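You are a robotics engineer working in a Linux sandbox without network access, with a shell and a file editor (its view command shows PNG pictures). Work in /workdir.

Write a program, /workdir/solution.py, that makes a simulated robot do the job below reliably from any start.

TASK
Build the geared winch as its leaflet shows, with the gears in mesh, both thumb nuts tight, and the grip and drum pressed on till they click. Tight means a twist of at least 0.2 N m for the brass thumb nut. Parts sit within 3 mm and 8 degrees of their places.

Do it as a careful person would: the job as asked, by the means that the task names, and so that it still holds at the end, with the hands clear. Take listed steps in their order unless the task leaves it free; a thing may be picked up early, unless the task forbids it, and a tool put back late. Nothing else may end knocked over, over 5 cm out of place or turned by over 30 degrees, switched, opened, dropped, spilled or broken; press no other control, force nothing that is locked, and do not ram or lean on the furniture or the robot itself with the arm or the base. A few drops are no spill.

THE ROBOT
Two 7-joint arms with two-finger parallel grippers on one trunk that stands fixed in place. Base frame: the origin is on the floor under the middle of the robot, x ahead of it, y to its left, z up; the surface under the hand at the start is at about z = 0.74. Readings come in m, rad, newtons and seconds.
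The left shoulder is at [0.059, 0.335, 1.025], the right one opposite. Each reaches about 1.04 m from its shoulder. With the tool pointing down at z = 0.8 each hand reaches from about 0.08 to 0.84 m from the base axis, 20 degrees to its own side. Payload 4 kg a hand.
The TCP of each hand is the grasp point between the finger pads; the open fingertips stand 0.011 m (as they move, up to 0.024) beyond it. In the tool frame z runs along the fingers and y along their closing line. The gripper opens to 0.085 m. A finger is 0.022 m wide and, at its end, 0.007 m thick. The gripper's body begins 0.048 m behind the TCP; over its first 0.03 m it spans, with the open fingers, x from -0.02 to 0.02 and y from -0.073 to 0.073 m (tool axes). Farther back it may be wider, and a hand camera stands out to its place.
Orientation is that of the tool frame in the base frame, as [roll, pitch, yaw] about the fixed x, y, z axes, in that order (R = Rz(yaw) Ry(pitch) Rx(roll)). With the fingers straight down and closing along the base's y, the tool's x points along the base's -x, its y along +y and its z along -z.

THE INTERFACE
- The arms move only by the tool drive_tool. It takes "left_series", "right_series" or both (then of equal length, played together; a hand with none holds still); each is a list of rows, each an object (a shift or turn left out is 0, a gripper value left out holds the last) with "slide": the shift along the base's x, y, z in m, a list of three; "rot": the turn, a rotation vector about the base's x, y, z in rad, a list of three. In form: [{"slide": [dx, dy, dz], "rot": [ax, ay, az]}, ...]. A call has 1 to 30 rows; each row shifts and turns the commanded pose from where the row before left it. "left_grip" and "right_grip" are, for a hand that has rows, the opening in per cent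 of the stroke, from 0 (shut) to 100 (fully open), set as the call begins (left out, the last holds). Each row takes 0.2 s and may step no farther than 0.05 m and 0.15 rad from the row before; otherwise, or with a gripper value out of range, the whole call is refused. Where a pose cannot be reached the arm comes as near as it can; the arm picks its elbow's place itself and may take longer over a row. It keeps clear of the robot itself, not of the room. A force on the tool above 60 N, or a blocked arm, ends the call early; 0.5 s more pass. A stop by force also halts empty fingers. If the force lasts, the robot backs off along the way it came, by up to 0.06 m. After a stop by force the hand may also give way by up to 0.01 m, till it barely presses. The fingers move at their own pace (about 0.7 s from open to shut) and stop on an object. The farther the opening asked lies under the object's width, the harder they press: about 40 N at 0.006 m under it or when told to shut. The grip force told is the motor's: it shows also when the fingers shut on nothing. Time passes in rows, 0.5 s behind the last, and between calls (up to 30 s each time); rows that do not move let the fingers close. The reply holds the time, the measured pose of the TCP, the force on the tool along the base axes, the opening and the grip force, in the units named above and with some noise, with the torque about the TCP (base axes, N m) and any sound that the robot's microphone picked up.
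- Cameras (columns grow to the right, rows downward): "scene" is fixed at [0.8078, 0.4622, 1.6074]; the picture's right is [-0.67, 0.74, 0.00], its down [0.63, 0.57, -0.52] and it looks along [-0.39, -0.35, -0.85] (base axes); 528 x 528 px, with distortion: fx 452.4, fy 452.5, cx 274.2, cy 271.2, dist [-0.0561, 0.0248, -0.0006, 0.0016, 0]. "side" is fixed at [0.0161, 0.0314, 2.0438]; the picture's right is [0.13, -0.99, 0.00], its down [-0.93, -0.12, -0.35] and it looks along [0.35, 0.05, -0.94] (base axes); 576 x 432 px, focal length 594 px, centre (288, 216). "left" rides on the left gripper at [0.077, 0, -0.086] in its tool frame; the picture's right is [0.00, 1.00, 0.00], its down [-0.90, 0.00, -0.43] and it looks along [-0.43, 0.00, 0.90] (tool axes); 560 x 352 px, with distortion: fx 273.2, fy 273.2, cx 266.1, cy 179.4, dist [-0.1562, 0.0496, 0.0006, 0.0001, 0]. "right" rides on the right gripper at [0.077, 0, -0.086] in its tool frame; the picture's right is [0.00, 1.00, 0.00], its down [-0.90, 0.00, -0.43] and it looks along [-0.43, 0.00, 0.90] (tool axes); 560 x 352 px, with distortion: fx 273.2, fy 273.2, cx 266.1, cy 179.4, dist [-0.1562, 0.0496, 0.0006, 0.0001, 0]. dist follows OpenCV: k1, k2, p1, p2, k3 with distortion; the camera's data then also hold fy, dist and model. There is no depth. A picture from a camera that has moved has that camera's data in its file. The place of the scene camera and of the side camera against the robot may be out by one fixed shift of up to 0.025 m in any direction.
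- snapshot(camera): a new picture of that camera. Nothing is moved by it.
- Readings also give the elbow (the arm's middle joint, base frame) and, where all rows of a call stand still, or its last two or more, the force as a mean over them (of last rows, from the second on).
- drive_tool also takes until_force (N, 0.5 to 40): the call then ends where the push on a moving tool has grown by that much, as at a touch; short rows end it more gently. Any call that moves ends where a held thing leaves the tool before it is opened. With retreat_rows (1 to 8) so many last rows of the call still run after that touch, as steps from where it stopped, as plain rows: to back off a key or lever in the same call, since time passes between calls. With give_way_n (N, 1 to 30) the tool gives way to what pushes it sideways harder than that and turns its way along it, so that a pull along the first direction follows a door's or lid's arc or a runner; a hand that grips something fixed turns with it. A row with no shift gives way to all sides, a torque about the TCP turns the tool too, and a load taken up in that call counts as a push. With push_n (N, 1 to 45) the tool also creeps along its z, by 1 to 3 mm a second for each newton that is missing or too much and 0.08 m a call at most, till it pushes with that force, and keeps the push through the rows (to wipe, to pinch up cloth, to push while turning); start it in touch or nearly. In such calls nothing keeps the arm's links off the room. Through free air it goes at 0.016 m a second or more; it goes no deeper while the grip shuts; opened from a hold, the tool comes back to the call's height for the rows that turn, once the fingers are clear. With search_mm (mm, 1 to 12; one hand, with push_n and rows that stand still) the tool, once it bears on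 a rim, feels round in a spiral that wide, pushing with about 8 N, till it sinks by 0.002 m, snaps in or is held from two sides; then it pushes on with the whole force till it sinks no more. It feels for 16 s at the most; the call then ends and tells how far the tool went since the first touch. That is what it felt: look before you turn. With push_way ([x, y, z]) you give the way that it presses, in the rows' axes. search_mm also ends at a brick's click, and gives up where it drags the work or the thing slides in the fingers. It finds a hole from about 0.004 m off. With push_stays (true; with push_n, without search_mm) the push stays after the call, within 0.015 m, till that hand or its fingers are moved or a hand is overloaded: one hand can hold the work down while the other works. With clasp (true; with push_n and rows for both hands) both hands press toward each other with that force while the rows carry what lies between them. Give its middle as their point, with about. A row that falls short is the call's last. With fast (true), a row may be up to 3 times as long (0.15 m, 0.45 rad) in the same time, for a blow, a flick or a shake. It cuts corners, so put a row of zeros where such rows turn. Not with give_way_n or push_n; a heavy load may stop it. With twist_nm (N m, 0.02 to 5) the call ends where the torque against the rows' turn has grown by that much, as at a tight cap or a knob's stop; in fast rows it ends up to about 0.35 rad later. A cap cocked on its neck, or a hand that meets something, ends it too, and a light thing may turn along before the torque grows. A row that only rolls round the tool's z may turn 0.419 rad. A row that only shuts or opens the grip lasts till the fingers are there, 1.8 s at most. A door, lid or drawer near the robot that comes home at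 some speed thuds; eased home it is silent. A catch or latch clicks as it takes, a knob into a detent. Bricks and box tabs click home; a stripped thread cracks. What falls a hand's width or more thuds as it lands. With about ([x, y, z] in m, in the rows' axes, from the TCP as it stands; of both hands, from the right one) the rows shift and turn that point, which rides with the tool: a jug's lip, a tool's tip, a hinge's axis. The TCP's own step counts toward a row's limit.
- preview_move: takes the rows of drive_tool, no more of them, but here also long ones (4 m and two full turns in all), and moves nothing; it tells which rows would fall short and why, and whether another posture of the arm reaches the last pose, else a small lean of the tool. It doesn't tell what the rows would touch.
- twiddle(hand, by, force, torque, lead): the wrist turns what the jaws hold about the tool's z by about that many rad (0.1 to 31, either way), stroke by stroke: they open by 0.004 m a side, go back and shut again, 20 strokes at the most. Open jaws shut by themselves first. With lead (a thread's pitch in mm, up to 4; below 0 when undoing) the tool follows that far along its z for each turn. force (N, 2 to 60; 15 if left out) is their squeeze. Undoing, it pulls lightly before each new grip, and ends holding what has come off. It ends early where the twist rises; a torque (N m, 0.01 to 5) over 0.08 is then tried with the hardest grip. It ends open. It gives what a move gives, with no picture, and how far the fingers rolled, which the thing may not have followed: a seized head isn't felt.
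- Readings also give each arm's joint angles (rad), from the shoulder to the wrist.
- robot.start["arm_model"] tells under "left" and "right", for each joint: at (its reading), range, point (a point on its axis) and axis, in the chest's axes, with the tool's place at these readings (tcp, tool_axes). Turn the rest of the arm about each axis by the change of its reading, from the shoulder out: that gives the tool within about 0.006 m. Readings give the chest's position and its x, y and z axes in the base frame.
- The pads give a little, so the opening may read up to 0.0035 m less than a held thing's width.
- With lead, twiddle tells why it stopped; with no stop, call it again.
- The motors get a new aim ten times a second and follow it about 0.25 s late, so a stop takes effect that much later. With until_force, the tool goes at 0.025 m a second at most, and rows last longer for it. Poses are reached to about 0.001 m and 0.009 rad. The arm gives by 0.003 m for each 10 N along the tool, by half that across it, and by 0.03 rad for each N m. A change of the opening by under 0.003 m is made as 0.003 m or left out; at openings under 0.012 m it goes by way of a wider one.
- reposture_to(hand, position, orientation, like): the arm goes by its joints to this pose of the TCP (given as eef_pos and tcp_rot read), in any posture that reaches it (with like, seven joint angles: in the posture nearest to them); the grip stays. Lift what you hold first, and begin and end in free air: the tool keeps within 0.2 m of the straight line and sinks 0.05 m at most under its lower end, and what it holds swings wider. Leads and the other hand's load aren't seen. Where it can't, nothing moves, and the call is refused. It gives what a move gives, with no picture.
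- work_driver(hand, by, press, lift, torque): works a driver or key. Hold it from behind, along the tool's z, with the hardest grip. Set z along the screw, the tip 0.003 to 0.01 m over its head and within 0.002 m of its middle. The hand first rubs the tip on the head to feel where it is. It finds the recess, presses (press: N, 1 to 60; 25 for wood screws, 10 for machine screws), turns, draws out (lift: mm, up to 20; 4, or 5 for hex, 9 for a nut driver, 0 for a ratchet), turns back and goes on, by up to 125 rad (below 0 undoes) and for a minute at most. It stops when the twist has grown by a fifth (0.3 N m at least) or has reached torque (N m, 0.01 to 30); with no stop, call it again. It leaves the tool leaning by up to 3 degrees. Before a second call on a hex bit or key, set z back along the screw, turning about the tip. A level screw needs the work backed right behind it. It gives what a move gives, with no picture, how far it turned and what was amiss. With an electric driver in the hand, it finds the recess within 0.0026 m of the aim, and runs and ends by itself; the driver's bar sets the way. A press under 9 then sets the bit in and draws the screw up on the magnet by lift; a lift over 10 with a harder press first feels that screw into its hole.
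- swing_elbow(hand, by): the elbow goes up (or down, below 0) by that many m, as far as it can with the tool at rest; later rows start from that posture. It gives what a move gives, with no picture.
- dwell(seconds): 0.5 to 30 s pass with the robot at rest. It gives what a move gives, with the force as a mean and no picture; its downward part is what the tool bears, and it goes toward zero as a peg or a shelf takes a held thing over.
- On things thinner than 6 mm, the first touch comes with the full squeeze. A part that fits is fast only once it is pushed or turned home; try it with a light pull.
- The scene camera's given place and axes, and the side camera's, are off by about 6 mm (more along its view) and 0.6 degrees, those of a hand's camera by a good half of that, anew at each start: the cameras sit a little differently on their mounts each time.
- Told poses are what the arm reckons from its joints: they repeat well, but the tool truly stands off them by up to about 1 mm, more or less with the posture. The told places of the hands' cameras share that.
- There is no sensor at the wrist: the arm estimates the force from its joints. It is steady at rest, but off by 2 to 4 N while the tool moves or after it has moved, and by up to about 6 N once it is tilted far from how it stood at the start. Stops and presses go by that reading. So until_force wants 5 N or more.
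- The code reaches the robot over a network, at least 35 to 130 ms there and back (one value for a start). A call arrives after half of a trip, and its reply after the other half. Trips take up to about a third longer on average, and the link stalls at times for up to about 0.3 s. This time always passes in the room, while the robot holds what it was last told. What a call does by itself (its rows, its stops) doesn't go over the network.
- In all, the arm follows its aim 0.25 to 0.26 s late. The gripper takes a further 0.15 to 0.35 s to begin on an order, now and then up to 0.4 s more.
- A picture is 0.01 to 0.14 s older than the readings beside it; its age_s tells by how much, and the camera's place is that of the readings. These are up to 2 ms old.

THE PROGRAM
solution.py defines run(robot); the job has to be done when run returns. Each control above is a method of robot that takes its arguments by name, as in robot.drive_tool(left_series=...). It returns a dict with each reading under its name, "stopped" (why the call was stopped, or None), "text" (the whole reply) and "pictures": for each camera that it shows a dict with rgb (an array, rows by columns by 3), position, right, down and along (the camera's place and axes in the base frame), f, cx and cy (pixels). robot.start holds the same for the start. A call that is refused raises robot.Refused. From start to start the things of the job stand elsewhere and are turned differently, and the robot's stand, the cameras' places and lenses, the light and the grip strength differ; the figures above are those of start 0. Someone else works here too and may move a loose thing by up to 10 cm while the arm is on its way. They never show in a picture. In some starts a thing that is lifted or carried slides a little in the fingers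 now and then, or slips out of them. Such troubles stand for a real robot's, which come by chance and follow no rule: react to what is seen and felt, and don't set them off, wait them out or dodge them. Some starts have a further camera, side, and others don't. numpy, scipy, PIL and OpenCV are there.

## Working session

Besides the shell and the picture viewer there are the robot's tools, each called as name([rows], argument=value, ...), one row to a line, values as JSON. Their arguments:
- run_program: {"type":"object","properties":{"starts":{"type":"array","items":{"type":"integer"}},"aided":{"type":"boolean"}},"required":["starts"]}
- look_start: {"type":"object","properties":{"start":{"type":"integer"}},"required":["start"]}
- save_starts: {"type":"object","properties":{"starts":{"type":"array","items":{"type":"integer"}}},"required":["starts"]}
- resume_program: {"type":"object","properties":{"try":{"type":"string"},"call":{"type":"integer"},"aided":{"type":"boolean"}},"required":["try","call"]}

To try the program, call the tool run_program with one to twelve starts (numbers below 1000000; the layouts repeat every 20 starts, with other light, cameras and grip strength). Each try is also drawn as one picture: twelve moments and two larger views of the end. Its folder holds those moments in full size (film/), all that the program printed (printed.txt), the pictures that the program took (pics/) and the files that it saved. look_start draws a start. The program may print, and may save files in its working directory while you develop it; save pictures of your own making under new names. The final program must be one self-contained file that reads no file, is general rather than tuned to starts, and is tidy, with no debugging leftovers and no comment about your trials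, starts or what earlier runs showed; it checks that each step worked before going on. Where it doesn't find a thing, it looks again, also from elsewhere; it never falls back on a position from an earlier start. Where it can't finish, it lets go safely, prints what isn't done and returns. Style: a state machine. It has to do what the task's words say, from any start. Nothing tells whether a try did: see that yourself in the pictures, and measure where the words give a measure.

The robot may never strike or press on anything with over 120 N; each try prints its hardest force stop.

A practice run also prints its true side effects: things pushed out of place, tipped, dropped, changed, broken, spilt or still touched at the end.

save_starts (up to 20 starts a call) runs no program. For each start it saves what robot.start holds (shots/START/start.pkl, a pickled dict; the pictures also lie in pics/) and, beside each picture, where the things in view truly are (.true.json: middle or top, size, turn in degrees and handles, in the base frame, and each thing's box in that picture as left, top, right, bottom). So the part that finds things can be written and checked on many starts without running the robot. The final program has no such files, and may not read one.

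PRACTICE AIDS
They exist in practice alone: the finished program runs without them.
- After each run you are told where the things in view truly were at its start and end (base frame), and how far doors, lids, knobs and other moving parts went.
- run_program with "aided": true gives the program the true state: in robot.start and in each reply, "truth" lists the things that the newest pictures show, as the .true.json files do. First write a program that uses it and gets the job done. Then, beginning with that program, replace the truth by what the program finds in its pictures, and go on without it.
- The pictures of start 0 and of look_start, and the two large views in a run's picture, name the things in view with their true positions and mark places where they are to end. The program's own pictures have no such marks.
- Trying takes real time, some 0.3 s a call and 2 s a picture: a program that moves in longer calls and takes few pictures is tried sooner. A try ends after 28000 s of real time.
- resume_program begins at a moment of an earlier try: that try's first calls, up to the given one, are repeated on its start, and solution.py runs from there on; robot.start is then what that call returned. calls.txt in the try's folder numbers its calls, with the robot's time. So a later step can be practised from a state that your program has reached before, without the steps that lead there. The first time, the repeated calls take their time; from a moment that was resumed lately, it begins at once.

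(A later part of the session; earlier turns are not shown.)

```bash
cd /workdir && cat src/80_machine.py
```

```text
# ---------------------------------------------------------------- the state machine

SETBACKS_PER_STEP = 10
PUT_DOWNS_PER_STEP = 8
FEEL = 8  # N: the push that ends a guarded move
NUT_TORQUE = 0.35
NUT_LEAD = 1.25


class State(Enum):
    ORIENT = auto()
    CALIBRATE = auto()
    SURVEY = auto()
    LOCATE = auto()
    PICK = auto()
    CARRY = auto()
    LOWER = auto()
    PUT_BY = auto()
    INSPECT = auto()
    SCREW = auto()
    PRESS = auto()
    NEXT = auto()
    RECOVER = auto()
    FINISH = auto()
    END = auto()


class Builder:
    """Each state is the method of its name, and returns the next state."""

    def __init__(self, robot):
        self.robot = robot
        self.arms = [Arm(robot, hand) for hand in HANDS]
        self.room = Room(self.arms)
        self.todo = list(STEPS)
        self.surveys = 0
        self.part = None  # the loose part to be picked
        self.opening = STROKE  # the opening with which the fingers come and go
        self.place = None  # how the hand is to stand when it lets go over the seat
        self.let_go = 0.0  # how far above its rest the part was let go
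        self.begin_step()

    def begin_step(self):
        self.setbacks = self.put_downs = 0
        self.decoys = []  # places where the step's part was looked for in vain
        self.perched = False  # whether the part hangs on its peg above its seat
        self.fastened = False

    def run(self):
        state = State.ORIENT
        while state is not State.END:
            try:
                state = getattr(self, state.name.lower())()
            except (Setback, self.robot.Refused) as trouble:
                print(f"{state.name}: {trouble}")
                self.setbacks += 1
                state = State.RECOVER if self.setbacks <= SETBACKS_PER_STEP else State.FINISH

    # -------------------------------------------------------------- moves that several states make

    @property
    def step(self):
        return self.todo[0]

    def travel(self, goal):
        for stops in self.room.routes(self.arm, goal):
            try:
                for stop in stops:
                    self.arm.swing(stop)
                return
            except self.robot.Refused:
                continue
        raise Setback(f"the {self.arm.hand} arm has no free way")

    def park(self):
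        if np.linalg.norm(self.arm.pose.pos - self.arm.home.pos) > 5 * MM:
            self.travel(self.arm.home)

    def use(self, arm):
        """Work with this arm, the other one parked."""
        self.arm = next(other for other in self.arms if other is not arm)
        self.park()
        self.arm = arm

    def withdraw(self, way=UP):
        """Go straight into free air, far enough for the fingers to open."""
        points = np.concatenate([self.arm.points, finger_points(0.0, STROKE)])
        self.arm.glide(self.room.clear_of_all(self.arm, self.arm.aim, way, points))

    def look_from(self, poses):
        if self.arm.reading("opening") < STROKE - 3 * MM:
            self.arm.open(STROKE)
        views = []
        for pose in filter(None, poses):
            self.travel(pose)
            views.append(self.arm.look())
            allow_for_board(views[-1], self.room.plate)
        return views

    def seat(self):
        """The step's goal; a wheel is turned so that its gaps meet the teeth of the gear before it."""
        step, plate, heading = self.step, self.arm.plate, 0.0
        if step.meshes:
            heading = -(self.room.built[STEPS[STEPS.index(step) - 1]].pose.heading - plate.heading) / 2
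        return Seat((plate @ at_mm(0, step.y, step.rest)).spun(heading), range(0, 360, 180 if step.kind is BRIDGE else 15),
                    (step.entry - step.rest) * MM)

    def stand_over(self, height, opening):
        """Bring a hand, pointing down, over the step's peg; returns the pose with the fingertips at a height (mm)."""
        planner, found = Planner(self.room, self.room.built[self.step]), {}
        for arm in self.arms:
            point = arm.plate.apply(np.array([0, self.step.y, height]) * MM)
            tools = [Pose(point + UP * fingertip(opening), pointing_down(yaw * DEG)) for yaw in range(0, 360, 30)]
            cost = np.linalg.norm(arm.kinematics.shoulder - point) - 0.1 * (arm is self.arm)
            found[arm] = planner.best(arm, [Choice(tool, cost + 0.2 * (1 - tool.rot[0, 0])) for tool in tools],
                                      finger_points(opening, opening))
        arm = min(found, key=lambda arm: found[arm].cost)
        if found[arm].tool is None:
            raise Setback(f"no hand can stand over the {self.step.kind.name}")
        self.use(arm)
        arm.open(opening)
        self.travel(self.room.clear_of_all(arm, found[arm].tool, UP, arm.points))
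        return found[arm].tool

    # -------------------------------------------------------------- getting to know the bench

    def orient(self):
        """Find the base plate: in the first pictures, or else from above the bench."""
        def views():
            yield from (View(self.robot.start["pictures"][hand]) for hand in HANDS if not self.setbacks)
            for arm, y in product(self.arms, (0.1, -0.1)):
                self.use(arm)
                yield from self.look_from([Pose([0.46, y * arm.side, 0.98], pointing_down(arm.side * 90 * DEG))])

        plate = next(filter(None, map(find_plate, views())), None)
        if plate is None:
            raise Setback("the base plate is not to be seen")
        self.room.plate = Pose([*plate.pos[:2], PLATE_Z], turn(UP * plate.heading))
        return State.CALIBRATE

    def calibrate(self):
        """Measure how each camera sits on its hand, and where the plate is, from the plate's holes."""
        shots = [(30, 0.16, 180, 0), (30, 0.09, 180, 0), (80, 0.09, 180, 0), (-30, 0.09, 180, 20),
                 (30, 0.09, 90, 0), (0, 0.09, 270, 0), (0, 0.09, 270, -25)]
        for arm in self.arms:
            self.use(arm)
            views = self.look_from([self.room.viewpoint(arm, self.room.plate.apply([-20 * MM, y * MM * arm.side, 0]),
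                                                        back, yaw * arm.side, pitch) for y, back, yaw, pitch in shots])
            mount, plate, miss = calibrate(views, self.room.plate)
            if miss > 0.6:
                raise Setback(f"the {arm.hand} camera's pictures of the plate don't agree")
            arm.mount, arm.plate = mount, plate
        self.room.plate = Pose([*np.mean([arm.plate.pos[:2] for arm in self.arms], 0), PLATE_Z], plate.rot)
        self.room.loose = [Part(AXLE, self.room.plate @ slot) for slot in RACK_SLOTS]
        self.room.loose.append(Part(BRIDGE, self.room.plate @ BRIDGE_REST))
        return State.SURVEY

    def survey(self):
        """Find the leaflet and the loose parts, each time from other places."""
        room, views = self.room, []
        x, skew = ((-30, 0), (-80, 20), (10, -20))[self.surveys % 3]
        self.surveys += 1
        for arm in sorted(self.arms, key=lambda arm: arm is not self.arm):
            self.use(arm)
            views += self.look_from([room.viewpoint(arm, room.plate.apply([x * MM, y * MM * arm.side, 0]), 0.2,
                                                    (yaw + skew) * arm.side)
                                     for y, yaw in ((110, 270), (330, 270), (330, 90), (110, 90))])
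        room.leaflet = find_leaflet(views, room.plate) or room.leaflet
        room.loose = [part for part in room.loose if part.kind in (AXLE, BRIDGE)]
        wanted = Counter(step.kind for step in self.todo) - Counter(part.kind for part in room.loose)
        seen = [sighting for kind in wanted for sighting in sightings(kind, views, room.plate, self.ruled_out)]
        room.loose += likeliest(list(wanted.elements()), seen)
        if self.setbacks % 4 == 3:
            self.decoys.clear()
        return State.LOCATE

    def ruled_out(self, kind, place):
        known = [part for part in [*self.room.built.values(), *self.room.loose] if part.kind.colour == kind.colour]
        blocks = [self.room.things()[0], *(block.placed(part.pose) for part in known for block in part.kind.shape.blocks)]
        column = place + np.outer(np.arange(0, 60, 10), UP * MM)
        return (clearance(blocks, column, 1) < 4 * MM
                or kind is self.step.kind and any(np.linalg.norm((place - d)[:2]) < 15 * MM for d in self.decoys))

    # -------------------------------------------------------------- one part

    def drawback(self, arm, part):
        """How ill an arm suits the taking of a part to its seat."""
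        grasp = Planner(self.room, part).plan(arm, part, self.seat())
        return (grasp.cost if grasp else 20) + 3 * part.distance(arm.kinematics.shoulder) - 0.4 * (arm is self.arm)

    def locate(self):
        """Look closely at the step's part."""
        room, kind = self.room, self.step.kind
        rough = min((part for part in room.loose if part.kind is kind), default=None,
                    key=lambda part: part.distance(self.seat().pose.pos))
        if rough is None:
            raise Setback(f"no {kind.name} is to be seen")
        self.use(min(self.arms, key=lambda arm: self.drawback(arm, rough)))
        poses = room.viewpoints(self.arm, rough.middle, 0.09)
        if len(poses) < 2:
            raise Setback(f"the {kind.name} is out of reach")
        views = self.look_from(poses[:2])
        score, pose = identify(rough, views, room.plate, {step.kind for step in self.todo})
        if 0.25 < score < 0.6 or pose.tilt > 2 * DEG and score > 0.25:
            views += self.look_from(poses[2:])
            score, pose = identify(Part(kind, pose), views, room.plate, {step.kind for step in self.todo})
        if score < 0.5:
            room.loose.remove(rough)
            self.decoys.append(rough.middle)
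            raise Setback(f"the {kind.name} is not where it was")
        rough.pose, self.part = pose, rough
        return State.PICK

    def choose_grasp(self):
        """A grasp that serves the seat, or else one with which the part can be put by."""
        planner = Planner(self.room, self.part)
        for goal in [self.seat(), *self.room.resting_places(self.part.kind, self.part.middle)]:
            for arm in sorted(self.arms, key=lambda arm: arm is not self.arm):
                if grasp := planner.plan(arm, self.part, goal):
                    return arm, grasp
        raise Setback(f"there is no way to take the {self.part.kind.name}")

    def pick(self):
        part, self.perched = self.part, False
        arm, grasp = self.choose_grasp()
        self.use(arm)
        tool, self.opening = grasp.tool, grasp.opening
        arm.open(self.opening)
        self.travel(self.room.clear_of_all(arm, tool, -tool.axis, arm.points))
        arm.glide(tool, 5 * MM, until_force=FEEL)
        if np.linalg.norm(arm.pose.pos - tool.pos) > 2.5 * MM:
            self.withdraw(-tool.axis)
            raise Setback(f"the fingers met something at the {part.kind.name}")
        arm.shut()
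        if not arm.grips(grasp.waist):
            raise Setback(f"the fingers did not get the {part.kind.name}")
        held = Pose(arm.pose.pos, tool.rot).inverse() @ part.pose
        if part.kind.reversible and held.axis[2] > 0:
            held = held @ Pose(UP * part.kind.shape.height, turn([np.pi, 0, 0]))
        self.room.loose.remove(part)
        arm.load = Load(part.kind, Pose(held.pos * [1, 0, 1], held.rot), grasp)
        self.withdraw()
        return State.CARRY

    def carry(self):
        """Bring the part over its seat, if the grasp allows that."""
        arm, seat = self.arm, self.seat()
        self.place = Planner(self.room).place(arm, arm.load, seat)
        if self.place.tool is None:
            return State.PUT_BY
        self.travel(self.room.clear_of_all(arm, self.place.tool.shifted(UP * (seat.depth - self.place.drop)), UP, arm.points))
        return State.LOWER

    def lower(self):
        """Let the part down onto its peg or into its hole, feeling for the way where it sticks, and let go."""
        arm, load, seat = self.arm, self.arm.load, self.seat()
        target, depth = self.place.tool @ load.pose, seat.depth - self.place.drop
        twists = [0.012, -0.012] if load.kind is BRIDGE else [4 * DEG, -4 * DEG, 7.5 * DEG] * self.step.meshes
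        twist, searched = 0.0, False

        def tool(height):
            return target.spun(twist).shifted(UP * height) @ load.pose.inverse()

        def short():
            return (arm.pose @ load.pose).pos[2] - target.pos[2]

        if arm.glide(tool(depth + 3 * MM), 5 * MM, until_force=FEEL):
            arm.glide(tool(-MM), 2.5 * MM, until_force=FEEL)
        while 1.5 * MM < short() < depth + 12 * MM and (twists or not searched):
            if twists and (searched or short() < depth - 3 * MM):
                twist = twists.pop(0)
                arm.glide(tool(short() + 2 * MM))
            else:
                arm.push_down(10, search_mm=4)
                target, searched = Pose([*(arm.pose @ load.pose).pos[:2], target.pos[2]], target.rot), True
            if short() > 1.5 * MM:
                arm.glide(tool(-MM), 2.5 * MM, until_force=FEEL)
        if short() > max(depth - 3 * MM, 1.5 * MM):
            raise Setback(f"the {load.kind.name} does not go down")
        self.let_go = short() + self.place.drop
        self.room.built[self.step] = Part(load.kind, Pose(seat.pose.pos, turn(UP * (arm.pose @ load.pose).heading)))
        arm.open(self.opening)
        self.withdraw()
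        return State.INSPECT

    def put_by(self):
        """Set the part down in a free place, to take it up afresh."""
        arm, load, planner = self.arm, self.arm.load, Planner(self.room)
        choices = [planner.place(arm, load, goal) for goal in self.room.resting_places(load.kind, arm.pose.pos)]
        tool = min(choices, key=lambda choice: choice.cost).tool
        if tool is None:
            raise Setback(f"there is no way to put the {load.kind.name} down")
        self.travel(self.room.clear_of_all(arm, tool, UP, arm.points))
        if arm.glide(tool.shifted(UP * 10 * MM), 5 * MM, until_force=FEEL):
            arm.glide(tool.shifted(-UP * 2 * MM), 1.5 * MM, until_force=6)
        self.room.loose.append(Part(load.kind, tool @ load.pose))
        arm.open(self.opening)
        self.withdraw()
        self.put_downs += 1
        return State.LOCATE if self.put_downs <= PUT_DOWNS_PER_STEP else State.FINISH

    def inspect(self):
        """See from both sides of the plate that the part sits where it belongs."""
        step, room = self.step, self.room
        part = room.built[step]
        seat = Pose(self.seat().pose.pos, part.pose.rot)
        views = self.look_from([
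            next(filter(None, (room.viewpoint(self.arm, part.middle, 0.08, yaw * self.arm.side, pitch)
                               for pitch, yaw in product((-15, 0), yaws))), None)
            for yaws in ((180, 150, 210, 120, 240), (30, 330, 60, 300, 90, 270))])
        score, pose = find_on_peg(step, views, seat, self.let_go + 2 * MM)
        part.pose = Pose([*seat.pos[:2], pose.pos[2]], turn(UP * pose.heading))
        if score < 0.25:
            del room.built[step]
            raise Setback(f"the {step.kind.name} is not on its seat")
        if step.fastening and not self.fastened:
            return State[step.fastening.upper()]
        if pose.pos[2] - self.arm.plate.pos[2] > (step.home + 4) * MM:
            self.fastened, self.perched = False, not step.fastening
            raise Setback(f"the {step.kind.name} sits too high")
        return State.NEXT

    def screw(self):
        """Run the nut down until a further turn at full torque no longer moves it."""
        tool = self.stand_over(self.step.home + 5, 38 * MM)
        arm = self.arm
        for _ in range(7):
            arm.glide(Pose(tool.pos, arm.aim.rot), 5 * MM, until_force=FEEL)
            reply = self.robot.twiddle(hand=arm.hand, by=31, force=20, torque=NUT_TORQUE, lead=NUT_LEAD)
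            arm.note(reply)
            rolled = re.search(r"fingers rolled: (-?[\d.]+)", reply["text"])
            if "torque" in (reply["stopped"] or "") and rolled and float(rolled[1]) < 0.3:
                self.fastened = True
                self.withdraw()
                return State.INSPECT
        raise Setback("the thumb nut does not come tight")

    def press(self):
        """Press on the part with shut fingers, harder and harder, until it clicks."""
        kind = self.step.kind
        tool = self.stand_over(self.step.rest + kind.shape.height / MM, 0.0)
        arm, clicks = self.arm, self.arm.clicks
        arm.glide(tool.shifted(-UP * 3 * MM), 2.5 * MM, until_force=6)
        for force in (18, 27, 36, 45):
            arm.push_down(force)
            if arm.clicks > clicks:
                self.fastened = True
                self.withdraw()
                return State.INSPECT
        raise Setback(f"the {kind.name} does not click")

    def next(self):
        self.todo.pop(0)
        self.begin_step()
        return State.LOCATE if self.todo else State.FINISH

    # -------------------------------------------------------------- setbacks and the end

    def recover(self):
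        """Get the hand clear and take up the work at the right place."""
        arm = self.arm
        if self.arms[-1].plate is None:
            return State.ORIENT
        if not arm.load and arm.reading("opening") < self.opening - 3 * MM:
            arm.open(self.opening)
        self.withdraw()
        if arm.load:
            return State.PUT_BY
        if self.perched:
            self.part = self.room.built.pop(self.step)
            self.room.loose.append(self.part)
            return State.PICK
        if self.step in self.room.built:
            return State.INSPECT
        return State.SURVEY if len(self.room.loose) < len(self.todo) else State.LOCATE

    def finish(self):
        """Put down whatever is held, take the hands away and tell what is left."""
        try:
            if self.arm.load:
                self.arm.glide(Pose([*self.arm.aim.pos[:2], TABLE_Z], self.arm.aim.rot), 5 * MM, until_force=FEEL)
                self.arm.open(self.opening)
            self.withdraw()
            self.park()
        except (Setback, self.robot.Refused) as trouble:
            print(f"FINISH: {trouble}")
        print("Not done: " + ", ".join(step.kind.name for step in self.todo) if self.todo else "The winch is built.")
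        return State.END


def run(robot):
    Builder(robot).run()
```

```bash
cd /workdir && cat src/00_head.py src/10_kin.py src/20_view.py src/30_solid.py
```

```text
"""Builds the geared winch of the leaflet with two arms and their hand cameras.

Lengths are in metres and poses in the base frame; the drawings of the kit and of the hand are in millimetres.
"""
import re
from collections import Counter
from dataclasses import dataclass
from enum import Enum, auto
from functools import cached_property, lru_cache
from itertools import combinations, pairwise, product

import cv2
import numpy as np
from scipy import ndimage
from scipy.optimize import least_squares, linear_sum_assignment
from scipy.spatial.transform import Rotation

MM = 1e-3
DEG = np.pi / 180
UP = np.array([0.0, 0.0, 1.0])
HANDS = ("left", "right")


# ---------------------------------------------------------------- geometry

def unit(vector):
    return np.asarray(vector, float) / np.linalg.norm(vector)


def turn(vector):
    return cv2.Rodrigues(np.asarray(vector, float))[0]


def turn_vector(matrix):
    return Rotation.from_matrix(matrix).as_rotvec()


def wrap(angle, period=2 * np.pi):
    return (angle + period / 2) % period - period / 2


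def ramp(value, start, end):
    return np.clip((value - start) / (end - start), 0, 1)


def pointing_down(yaw):
    """Tool axes with the fingers down; at yaw 0 the camera is on the robot's side."""
    return turn(UP * yaw) @ np.diag([-1.0, 1.0, -1.0])


class Pose:
    def __init__(self, pos=(0, 0, 0), rot=np.eye(3)):
        self.pos, self.rot = np.array(pos, float), rot

    def __matmul__(self, other):
        return Pose(self.apply(other.pos), self.rot @ other.rot)

    def apply(self, points):
        return np.asarray(points) @ self.rot.T + self.pos

    def inverse(self):
        return Pose(-self.pos @ self.rot, self.rot.T)

    def shifted(self, shift):
        return Pose(self.pos + shift, self.rot)

    def spun(self, angle):
        """Turned about its own z axis."""
        return Pose(self.pos, self.rot @ turn(UP * angle))

    @property
    def axis(self):
        return self.rot[:, 2]

    @property
    def tilt(self):
        return np.arccos(np.clip(self.axis[2], -1, 1))

    @property
    def heading(self):
        return np.arctan2(self.rot[1, 0] - self.rot[0, 1], self.rot[0, 0] + self.rot[1, 1])


def at_mm(x, y, z):
    return Pose(np.array([x, y, z]) * MM)


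def level_grid(pose, half_x, half_y, step):
    """A grid of points on the pose's xy plane."""
    xs, ys = np.arange(-half_x, half_x + step / 2, step), np.arange(-half_y, half_y + step / 2, step)
    return pose.apply(np.stack([*np.meshgrid(xs, ys, indexing="ij"), np.zeros((len(xs), len(ys)))], -1))


class Block:
    """An obstacle: a box about its pose's origin, grown sideways by a radius (so also a cylinder)."""

    def __init__(self, pose, half, radius=0.0):
        self.pose, self.half, self.radius = pose, np.array(half, float), radius
        reach = abs(pose.rot) @ (self.half + [radius, radius, 0])
        self.low, self.high = pose.pos - reach, pose.pos + reach

    def placed(self, pose):
        return Block(pose @ self.pose, self.half, self.radius)

    def distance(self, points):
        x, y, z = (abs((points - self.pose.pos) @ self.pose.rot) - self.half).T
        side = np.hypot(np.maximum(x, 0), np.maximum(y, 0)) + np.minimum(np.maximum(x, y), 0) - self.radius
        return np.hypot(np.maximum(side, 0), np.maximum(z, 0)) + np.minimum(np.maximum(side, z), 0)


def box_mm(x, y, z, radius=0.0):
    """A block from its (low, high) along each axis."""
    spans = np.array([x, y, z]) * MM
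    return Block(Pose(spans.mean(1)), np.diff(spans).ravel() / 2, radius * MM)


def clearance(blocks, points, enough):
    """The least distance between points and blocks, up to `enough`."""
    least, points = enough, points[np.argsort(points[:, 2])]
    for block in blocks:
        below = points[:np.searchsorted(points[:, 2], block.high[2] + least)]
        if len(below) and (below.min(0) < block.high + least).all() and (below.max(0) > block.low - least).all():
            least = min(least, block.distance(below).min())
            if least < 0:
                break
    return least


class Kinematics:
    """Joint angles that put the tool at a pose with the elbow straight up."""

    def __init__(self, model, chest):
        self.at = np.array(model["at"])
        self.limits = np.array(model["range"])
        self.points = np.array(model["point"]) + chest
        self.axes = np.array([unit(a) for a in model["axis"]])
        self.tcp = np.array(model["tcp"]) + chest
        self.tool_axes = np.array(model["tool_axes"]).T
        tool, points, axes = self.forward(np.zeros(7))
        self.upright = tool.rot
        self.signs = np.sign(axes.sum(axis=1))
        self.shoulder = np.array([*points[0, :2], points[1, 2]])
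        self.upper, self.fore, self.hand = np.diff([points[1, 2], points[3, 2], points[5, 2], tool.pos[2]])

    def forward(self, joints):
        """The tool's pose, and a point on each joint's axis and its direction."""
        rot, shift, points, axes = np.eye(3), np.zeros(3), [], []
        for point, axis, angle in zip(self.points, self.axes, joints - self.at):
            points.append(rot @ point + shift)
            axes.append(rot @ axis)
            rot = rot @ turn(axis * angle)
            shift = points[-1] - rot @ point
        return Pose(rot @ self.tcp + shift, rot @ self.tool_axes), np.array(points), np.array(axes)

    def solve(self, pose, margin=0.12):
        wrist = pose.pos - self.hand * pose.axis - self.shoulder
        span = np.linalg.norm(wrist)
        bend = (span**2 - self.upper**2 - self.fore**2) / (2 * self.upper * self.fore)
        if abs(bend) > 0.955:
            return None
        elbow = np.arccos(bend)
        heading = np.arctan2(wrist[1], wrist[0])
        lift = np.arccos(wrist[2] / span) - np.arctan2(self.fore * np.sin(elbow), self.upper + self.fore * bend)
        rest = (turn(UP * heading) @ turn([0, lift + elbow, 0])).T @ pose.rot @ self.upright.T
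        roll = np.arctan(rest[1, 2] / rest[0, 2]) if abs(rest[0, 2]) > 1e-6 else 0.0
        rest = turn(-UP * roll) @ rest
        pitch, spin = np.arctan2(rest[0, 2], rest[2, 2]), np.arctan2(rest[1, 0], rest[1, 1])
        joints = np.array([heading, lift, 0.0, elbow, roll, pitch, spin]) * self.signs
        inside = (joints > self.limits[:, 0] + margin) & (joints < self.limits[:, 1] - margin)
        return joints if inside.all() and abs(pitch) > 0.3 else None


# ---------------------------------------------------------------- pictures

def chroma(rgb):
    """Logarithms of red over green, of blue over green and of the brightness."""
    logs = np.log(rgb + 3)
    return np.stack([logs[..., 0] - logs[..., 1], logs[..., 2] - logs[..., 1], logs.mean(-1)], -1)


def clearness(step, brightness):
    """How surely (0 to 1) a step of colour over one pixel is an edge."""
    return step**2 / (step**2 + (0.09 * (brightness + 40)) ** 2)


class View:
    """A hand camera's picture; `mount` corrects the told camera pose (shift and turn in camera axes)."""

    FINGER_ROW = 225

    def __init__(self, picture, mount=np.zeros(6), position=None):
        self.rgb = np.asarray(picture["rgb"], np.float32)
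        self.size = np.array(self.rgb.shape[1::-1])
        self.focal = np.array([picture["f"], picture.get("fy", picture["f"])])
        self.centre = np.array([picture["cx"], picture["cy"]])
        self.dist = np.array(picture.get("dist", np.zeros(5)), float)
        axes = Rotation.from_matrix(np.array([picture[k] for k in ("right", "down", "along")]).T).as_matrix()
        self.told = Pose(picture["position"] if position is None else position, axes)
        self.smooth = cv2.GaussianBlur(self.rgb, (0, 0), 0.6)
        self.chart = np.array([0.15, -0.28, 5.05])
        self.trust = np.ones(self.rgb.shape[:2], np.float32)
        self.correct(mount)

    def correct(self, mount):
        self.pos, self.axes = self.told.apply(mount[:3]), self.told.rot @ turn(mount[3:])

    def project(self, points):
        local = (points - self.pos) @ self.axes
        depth = np.maximum(local[..., 2], 1e-4)
        x, y = np.clip(local[..., 0] / depth, -3, 3), np.clip(local[..., 1] / depth, -3, 3)
        k1, k2, p1, p2, k3 = self.dist
        r2 = x * x + y * y
        gain = 1 + r2 * (k1 + r2 * (k2 + r2 * k3))
        bent = [x * gain + 2 * p1 * x * y + p2 * (r2 + 2 * x * x), y * gain + p1 * (r2 + 2 * y * y) + 2 * p2 * x * y]
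        return np.stack(bent, -1) * self.focal + self.centre

    def inside(self, pixels, border=2):
        return ((pixels > border) & (pixels < self.size - 1 - border)).all(-1)

    def shows(self, pixels, border=2):
        """Which pixels lie in the picture and clear of the open fingers."""
        between = abs(pixels[..., 0] - self.centre[0]) < 85 - border
        return self.inside(pixels, border) & (between | (pixels[..., 1] < self.FINGER_ROW - border))

    def sample(self, image, pixels):
        grid = pixels.reshape(-1, pixels.shape[-2], 2).astype(np.float32)
        values = cv2.remap(image, grid, None, cv2.INTER_LINEAR, borderMode=cv2.BORDER_REPLICATE)
        return values.reshape(pixels.shape[:-1] + image.shape[2:])

    def balance(self, board_points):
        """Take the wooden board as the colour chart, where enough of it shows."""
        pixels = self.project(board_points)
        pixels = pixels[self.shows(pixels)]
        if len(pixels) >= 100:
            seen = chroma(self.sample(self.smooth, pixels))
            self.chart = np.array([*np.median(seen[:, :2], 0), np.percentile(seen[:, 2], 70)])

    def discount(self, points):
        """Keep the edges that pass through these points from being taken for a part's."""
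        pixels = self.project(points)
        for column, row in np.round(pixels[self.inside(pixels)]).astype(int):
            self.trust[row - 1:row + 2, column - 1:column + 2] = 0.2

    @cached_property
    def tints(self):
        """For each colour of the kit, how like it each pixel is (0 to 1)."""
        colours = chroma(cv2.GaussianBlur(self.rgb, (0, 0), 0.9)) - self.chart
        red, blue, light = np.moveaxis(colours.astype(np.float32), -1, 0)
        not_green, warm = ramp(red + blue, -0.02, 0.07), ramp(red, -0.3, -0.15)
        grey = ramp(blue, 0.07, 0.17) * ramp(blue, 0.45, 0.35) * ramp(red, 0.05, -0.03) * not_green
        dark = ramp(light, -0.85, -1.1) * ramp(blue, -0.08, 0.02) * ramp(red, 0.12, 0.04) * not_green
        brown = ramp(blue, 0.0, -0.2) * ramp(light, -0.3, -0.6)
        return {
            "red": ramp(red, 0.1, 0.25) * ramp(blue, -0.08, 0.02),
            "green": ramp(red + blue, -0.2, -0.4) * ramp(red, -0.25, -0.38),
            "blue": ramp(blue, 0.37, 0.48),
            "yellow": ramp(blue, -0.17, -0.33) * warm,
            "brass": np.maximum(np.maximum(ramp(blue, -0.08, -0.25), brown) * warm, ramp(light, 0.15, 0.28)),
            "white": grey * ramp(light, -0.6, -0.25),
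            "black": np.maximum(grey * ramp(light, -0.35, -0.6), dark),
            "steel": np.maximum(grey, ramp(light, -0.15, -0.45)),
        }

    @cached_property
    def edges(self):
        """Each pixel's edge as cosine and sine of twice its direction, weighted by how clear it is."""
        dx, dy = (cv2.Sobel(self.smooth, -1, *way, scale=1 / 8) for way in ((1, 0), (0, 1)))
        doubled = np.stack([(dx * dx - dy * dy).sum(-1), (2 * dx * dy).sum(-1)], -1)
        size = np.linalg.norm(doubled, axis=-1) + 1e-6
        weight = clearness(np.sqrt(size), self.smooth.mean(-1)) * self.trust / size
        return cv2.GaussianBlur(doubled * weight[..., None], (0, 0), 0.7)


# ---------------------------------------------------------------- shapes, and fitting them to pictures

def circle(radius, z, count, centre=(0.0, 0.0)):
    """Points and tangents of a level circle."""
    angle = (np.arange(count) + 0.5) * 2 * np.pi / count
    cos, sin, one = np.cos(angle), np.sin(angle), np.ones(count)
    return np.c_[centre[0] + radius * cos, centre[1] + radius * sin, z * one], np.c_[-sin, cos, 0 * one]


def line(start, end, count):
    start, end = np.array(start, float), np.array(end, float)
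    return start + np.outer((np.arange(count) + 0.5) / count, end - start), np.tile(unit(end - start), (count, 1))


def joined(pieces):
    return tuple(np.concatenate(column) for column in zip(*pieces))


def tooth_outline(radius, z, teeth):
    """Points and tangents on the flanks and tips of a gear; a pinion has a tooth on its x axis, a wheel a gap."""
    tooth = np.array([[-3.0, -1.62, 1, 0.05], [-1.1, -1.1, 1, 0.45], [0, 0, 0, 1], [-1.1, 1.1, -1, 0.45],
                      [-3.0, 1.62, -1, 0.05]])
    points = np.c_[radius + tooth[:, 0] * MM, tooth[:, 1] * MM, np.full(5, z)]
    tangents = np.array([unit([a, b, 0]) for a, b in tooth[:, 2:]])
    spins = [turn(UP * 2 * np.pi * (k + 0.5 * (teeth > 12)) / teeth) for k in range(teeth)]
    return joined((points @ spin.T, tangents @ spin.T) for spin in spins)


class Solid:
    """A round part: discs (bottom, top, radius, teeth) in mm, stacked on the z axis from its foot."""

    def __init__(self, discs, bore=0.0, blind=False):
        self.discs = [(low * MM, high * MM, radius * MM, teeth) for low, high, radius, teeth in discs]
        self.height = self.discs[-1][1]
        self.radius = max(disc[2] for disc in self.discs)
        self.teeth = min((disc[3] for disc in self.discs if disc[3]), default=0)
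        rims = [circle(radius, z, int(14 + 2 * radius / MM))
                for low, high, radius, teeth in self.discs if not teeth for z in (low, high)]
        rims += [circle(bore * MM, z, 24) for z in ([0.0] if blind else [0.0, self.height]) if bore]
        self.rims = [joined(rims + [tooth_outline(disc[2], disc[face], disc[3]) for disc in self.discs if disc[3]])
                     for face in (0, 1)]
        self.lumps = [np.concatenate([circle(radius - MM * bool(teeth), z, 24)[0] for z in (low, high)])
                      for low, high, radius, teeth in self.discs]
        self.hull = np.concatenate(self.lumps)
        self.blocks = [box_mm((0, 0), (0, 0), (low, high), radius) for low, high, radius, _ in discs]

    def attitudes(self, step):
        """Ways to stand, lean and lie, about `step` apart."""
        for tilt in np.arange(0, np.pi + 1e-6, step):
            count = max(1, round(2 * np.pi * np.sin(tilt) / step))
            for bearing in np.arange(count) * 2 * np.pi / count:
                yield turn(tilt * np.array([np.cos(bearing), np.sin(bearing), 0]))

    def hides(self, points, eye):
        """Which of the points the part itself covers, seen from the eye."""
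        way = eye - points
        way[:, 2] += 1e-9
        hidden = np.zeros(len(points), bool)
        nearest = -(points[:, :2] * way[:, :2]).sum(1) / ((way[:, :2] ** 2).sum(1) + 1e-12)
        for low, high, radius, teeth in self.discs:
            ends = np.sort([(z - points[:, 2]) / way[:, 2] for z in (low + 0.05 * MM, high - 0.05 * MM)], axis=0)
            at = np.clip(nearest, np.maximum(ends[0], 0), ends[1])
            gap = np.linalg.norm(points[:, :2] + at[:, None] * way[:, :2], axis=1)
            hidden |= (ends[1] > 0) & (gap < radius - (0.5 if teeth else 0.02) * MM)
        return hidden

    def contour(self, eye):
        """Points and tangents of the edges that an eye in the part's axes sees."""
        pieces = [self.rims[int(eye[2] > 0)]]
        bearing, distance = np.arctan2(eye[1], eye[0]), np.hypot(eye[0], eye[1])
        for low, high, radius, teeth in self.discs:
            if not teeth and distance > 1.5 * radius:
                count = int((high - low) * distance / np.linalg.norm(eye) / (1.3 * MM))
                for angle in bearing + np.array([-1, 1]) * np.arccos(radius / distance) if count else ():
                    side = radius * np.array([np.cos(angle), np.sin(angle), 0])
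                    pieces.append(line(side + UP * low, side + UP * high, count))
        points, tangents = joined(pieces)
        seen = ~self.hides(points, eye)
        return points[seen], tangents[seen]


class Slab:
    """A flat bar with round holes (y, radius) along its middle, in mm; its top lies at z = `top`."""

    teeth = 1

    def __init__(self, width, length, thickness, top, holes=()):
        self.half, self.height, self.radius = np.array([width, length]) * MM / 2, top * MM, width * MM / 2
        self.holes = np.array([[0, y, top] for y, _ in holes]) * MM
        corners = np.array([[1, 1, 2], [-1, 1, 2], [-1, -1, 2], [1, -1, 2]]) * [width, length, top] * MM / 2
        sides = [line(a, b, int(np.linalg.norm(a - b) / (5 * MM))) for a, b in zip(corners, np.roll(corners, 1, 0))]
        self.edges = joined([circle(radius * MM, top * MM, 32, (0, y * MM)) for y, radius in holes] + sides)
        self.hull = np.concatenate([self.edges[0], self.edges[0] - UP * thickness * MM])
        self.lumps = [np.concatenate([corners, corners - UP * thickness * MM])]
        self.blocks = [box_mm((-width / 2, width / 2), (-length / 2, length / 2), (top - thickness, top))]

    def contour(self, eye):
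        return self.edges


class Hole:
    teeth = 1

    def __init__(self, radius):
        self.edges = circle(radius * MM, 0.0, 32)

    def contour(self, eye):
        return self.edges


def edges_in(view, shape, pose):
    """The shape's visible edge points in the room, their pixels and their normals in the picture."""
    points, tangents = shape.contour(pose.inverse().apply(view.pos))
    points = pose.apply(points)
    pixels = view.project(points)
    along = view.project(points + tangents @ pose.rot.T * 0.2 * MM) - pixels
    normals = along[:, ::-1] * [1, -1] / (np.linalg.norm(along, axis=1, keepdims=True) + 1e-9)
    seen = view.inside(pixels)
    return points[seen], pixels[seen], normals[seen]


def pixel_slopes(view, points):
    """How each point's pixel moves per metre along the base axes."""
    steps = np.eye(3) * 0.1 * MM
    return np.stack([view.project(points + s) - view.project(points - s) for s in steps], -1) / (0.2 * MM)


def nearest_edges(view, pixels, normals, reach):
    """Offset along each normal to the likeliest edge within reach (pixels), and how clear it is (0 to 1)."""
    offsets = np.arange(-reach - 1, reach + 1.01, 0.5)
    across = pixels[:, None] + normals[:, None] * offsets[:, None]
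    colours = view.sample(view.smooth, across)
    slope = np.linalg.norm(colours[:, 2:] - colours[:, :-2], axis=-1)
    before, here, after = slope[:, :-2], slope[:, 1:-1], slope[:, 2:]
    brightness = colours[:, 2:-2].mean(-1)
    clear = clearness(here, brightness) * view.sample(view.trust, across[:, 2:-2]) * ((here >= before) & (here >= after))
    best = (np.sqrt(here / (brightness + 40)) * clear * np.exp(-0.5 * (offsets[2:-2] / (0.6 * reach)) ** 2)).argmax(1)
    pick = (np.arange(len(best)), best)
    bend = np.minimum(before[pick] - 2 * here[pick] + after[pick], -1e-6)
    return offsets[2:-2][best] + np.clip(0.25 * (before[pick] - after[pick]) / bend, -0.3, 0.3), clear[pick]


def fit(shape, views, pose, slack, reaches=(3, 2, 2, 1.5, 1.5, 1.5)):
    """Move a pose until the shape's edges lie on the pictures' edges; returns it with the share that do.

    slack: how far it may stray, as shifts along and turns about the base axes.
    """
    moved, match = np.zeros(6), 0.0
    for reach in reaches:
        rows, offsets, clear = [], [], []
        for view in views:
            points, pixels, normals = edges_in(view, shape, pose)
            if len(points):
                pull = np.einsum("ni,nij->nj", normals, pixel_slopes(view, points))
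                rows.append(np.c_[pull, np.cross(points - pose.pos, pull)])
                for column, values in zip((offsets, clear), nearest_edges(view, pixels, normals, reach)):
                    column.append(values)
        if not rows:
            return pose, 0.0
        rows, offsets, clear = map(np.concatenate, (rows, offsets, clear))
        stiffness = np.diag(1 / np.asarray(slack, float) ** 2)
        if not shape.teeth:
            stiffness[3:, 3:] += 1e4 * np.outer(pose.axis, pose.axis)
        step = np.zeros(6)
        for _ in range(4):
            miss = offsets - rows @ step
            weight = clear / (1 + (miss / (0.3 * reach)) ** 2) ** 2
            step = np.linalg.solve(rows.T @ (rows * weight[:, None]) + stiffness,
                                   rows.T @ (weight * offsets) - stiffness @ moved)
        moved += step
        pose = Pose(pose.pos + step[:3], turn(step[3:]) @ pose.rot)
        match = np.mean(clear * np.exp(-0.5 * ((offsets - rows @ step) / 0.6) ** 2))
    return pose, match
```

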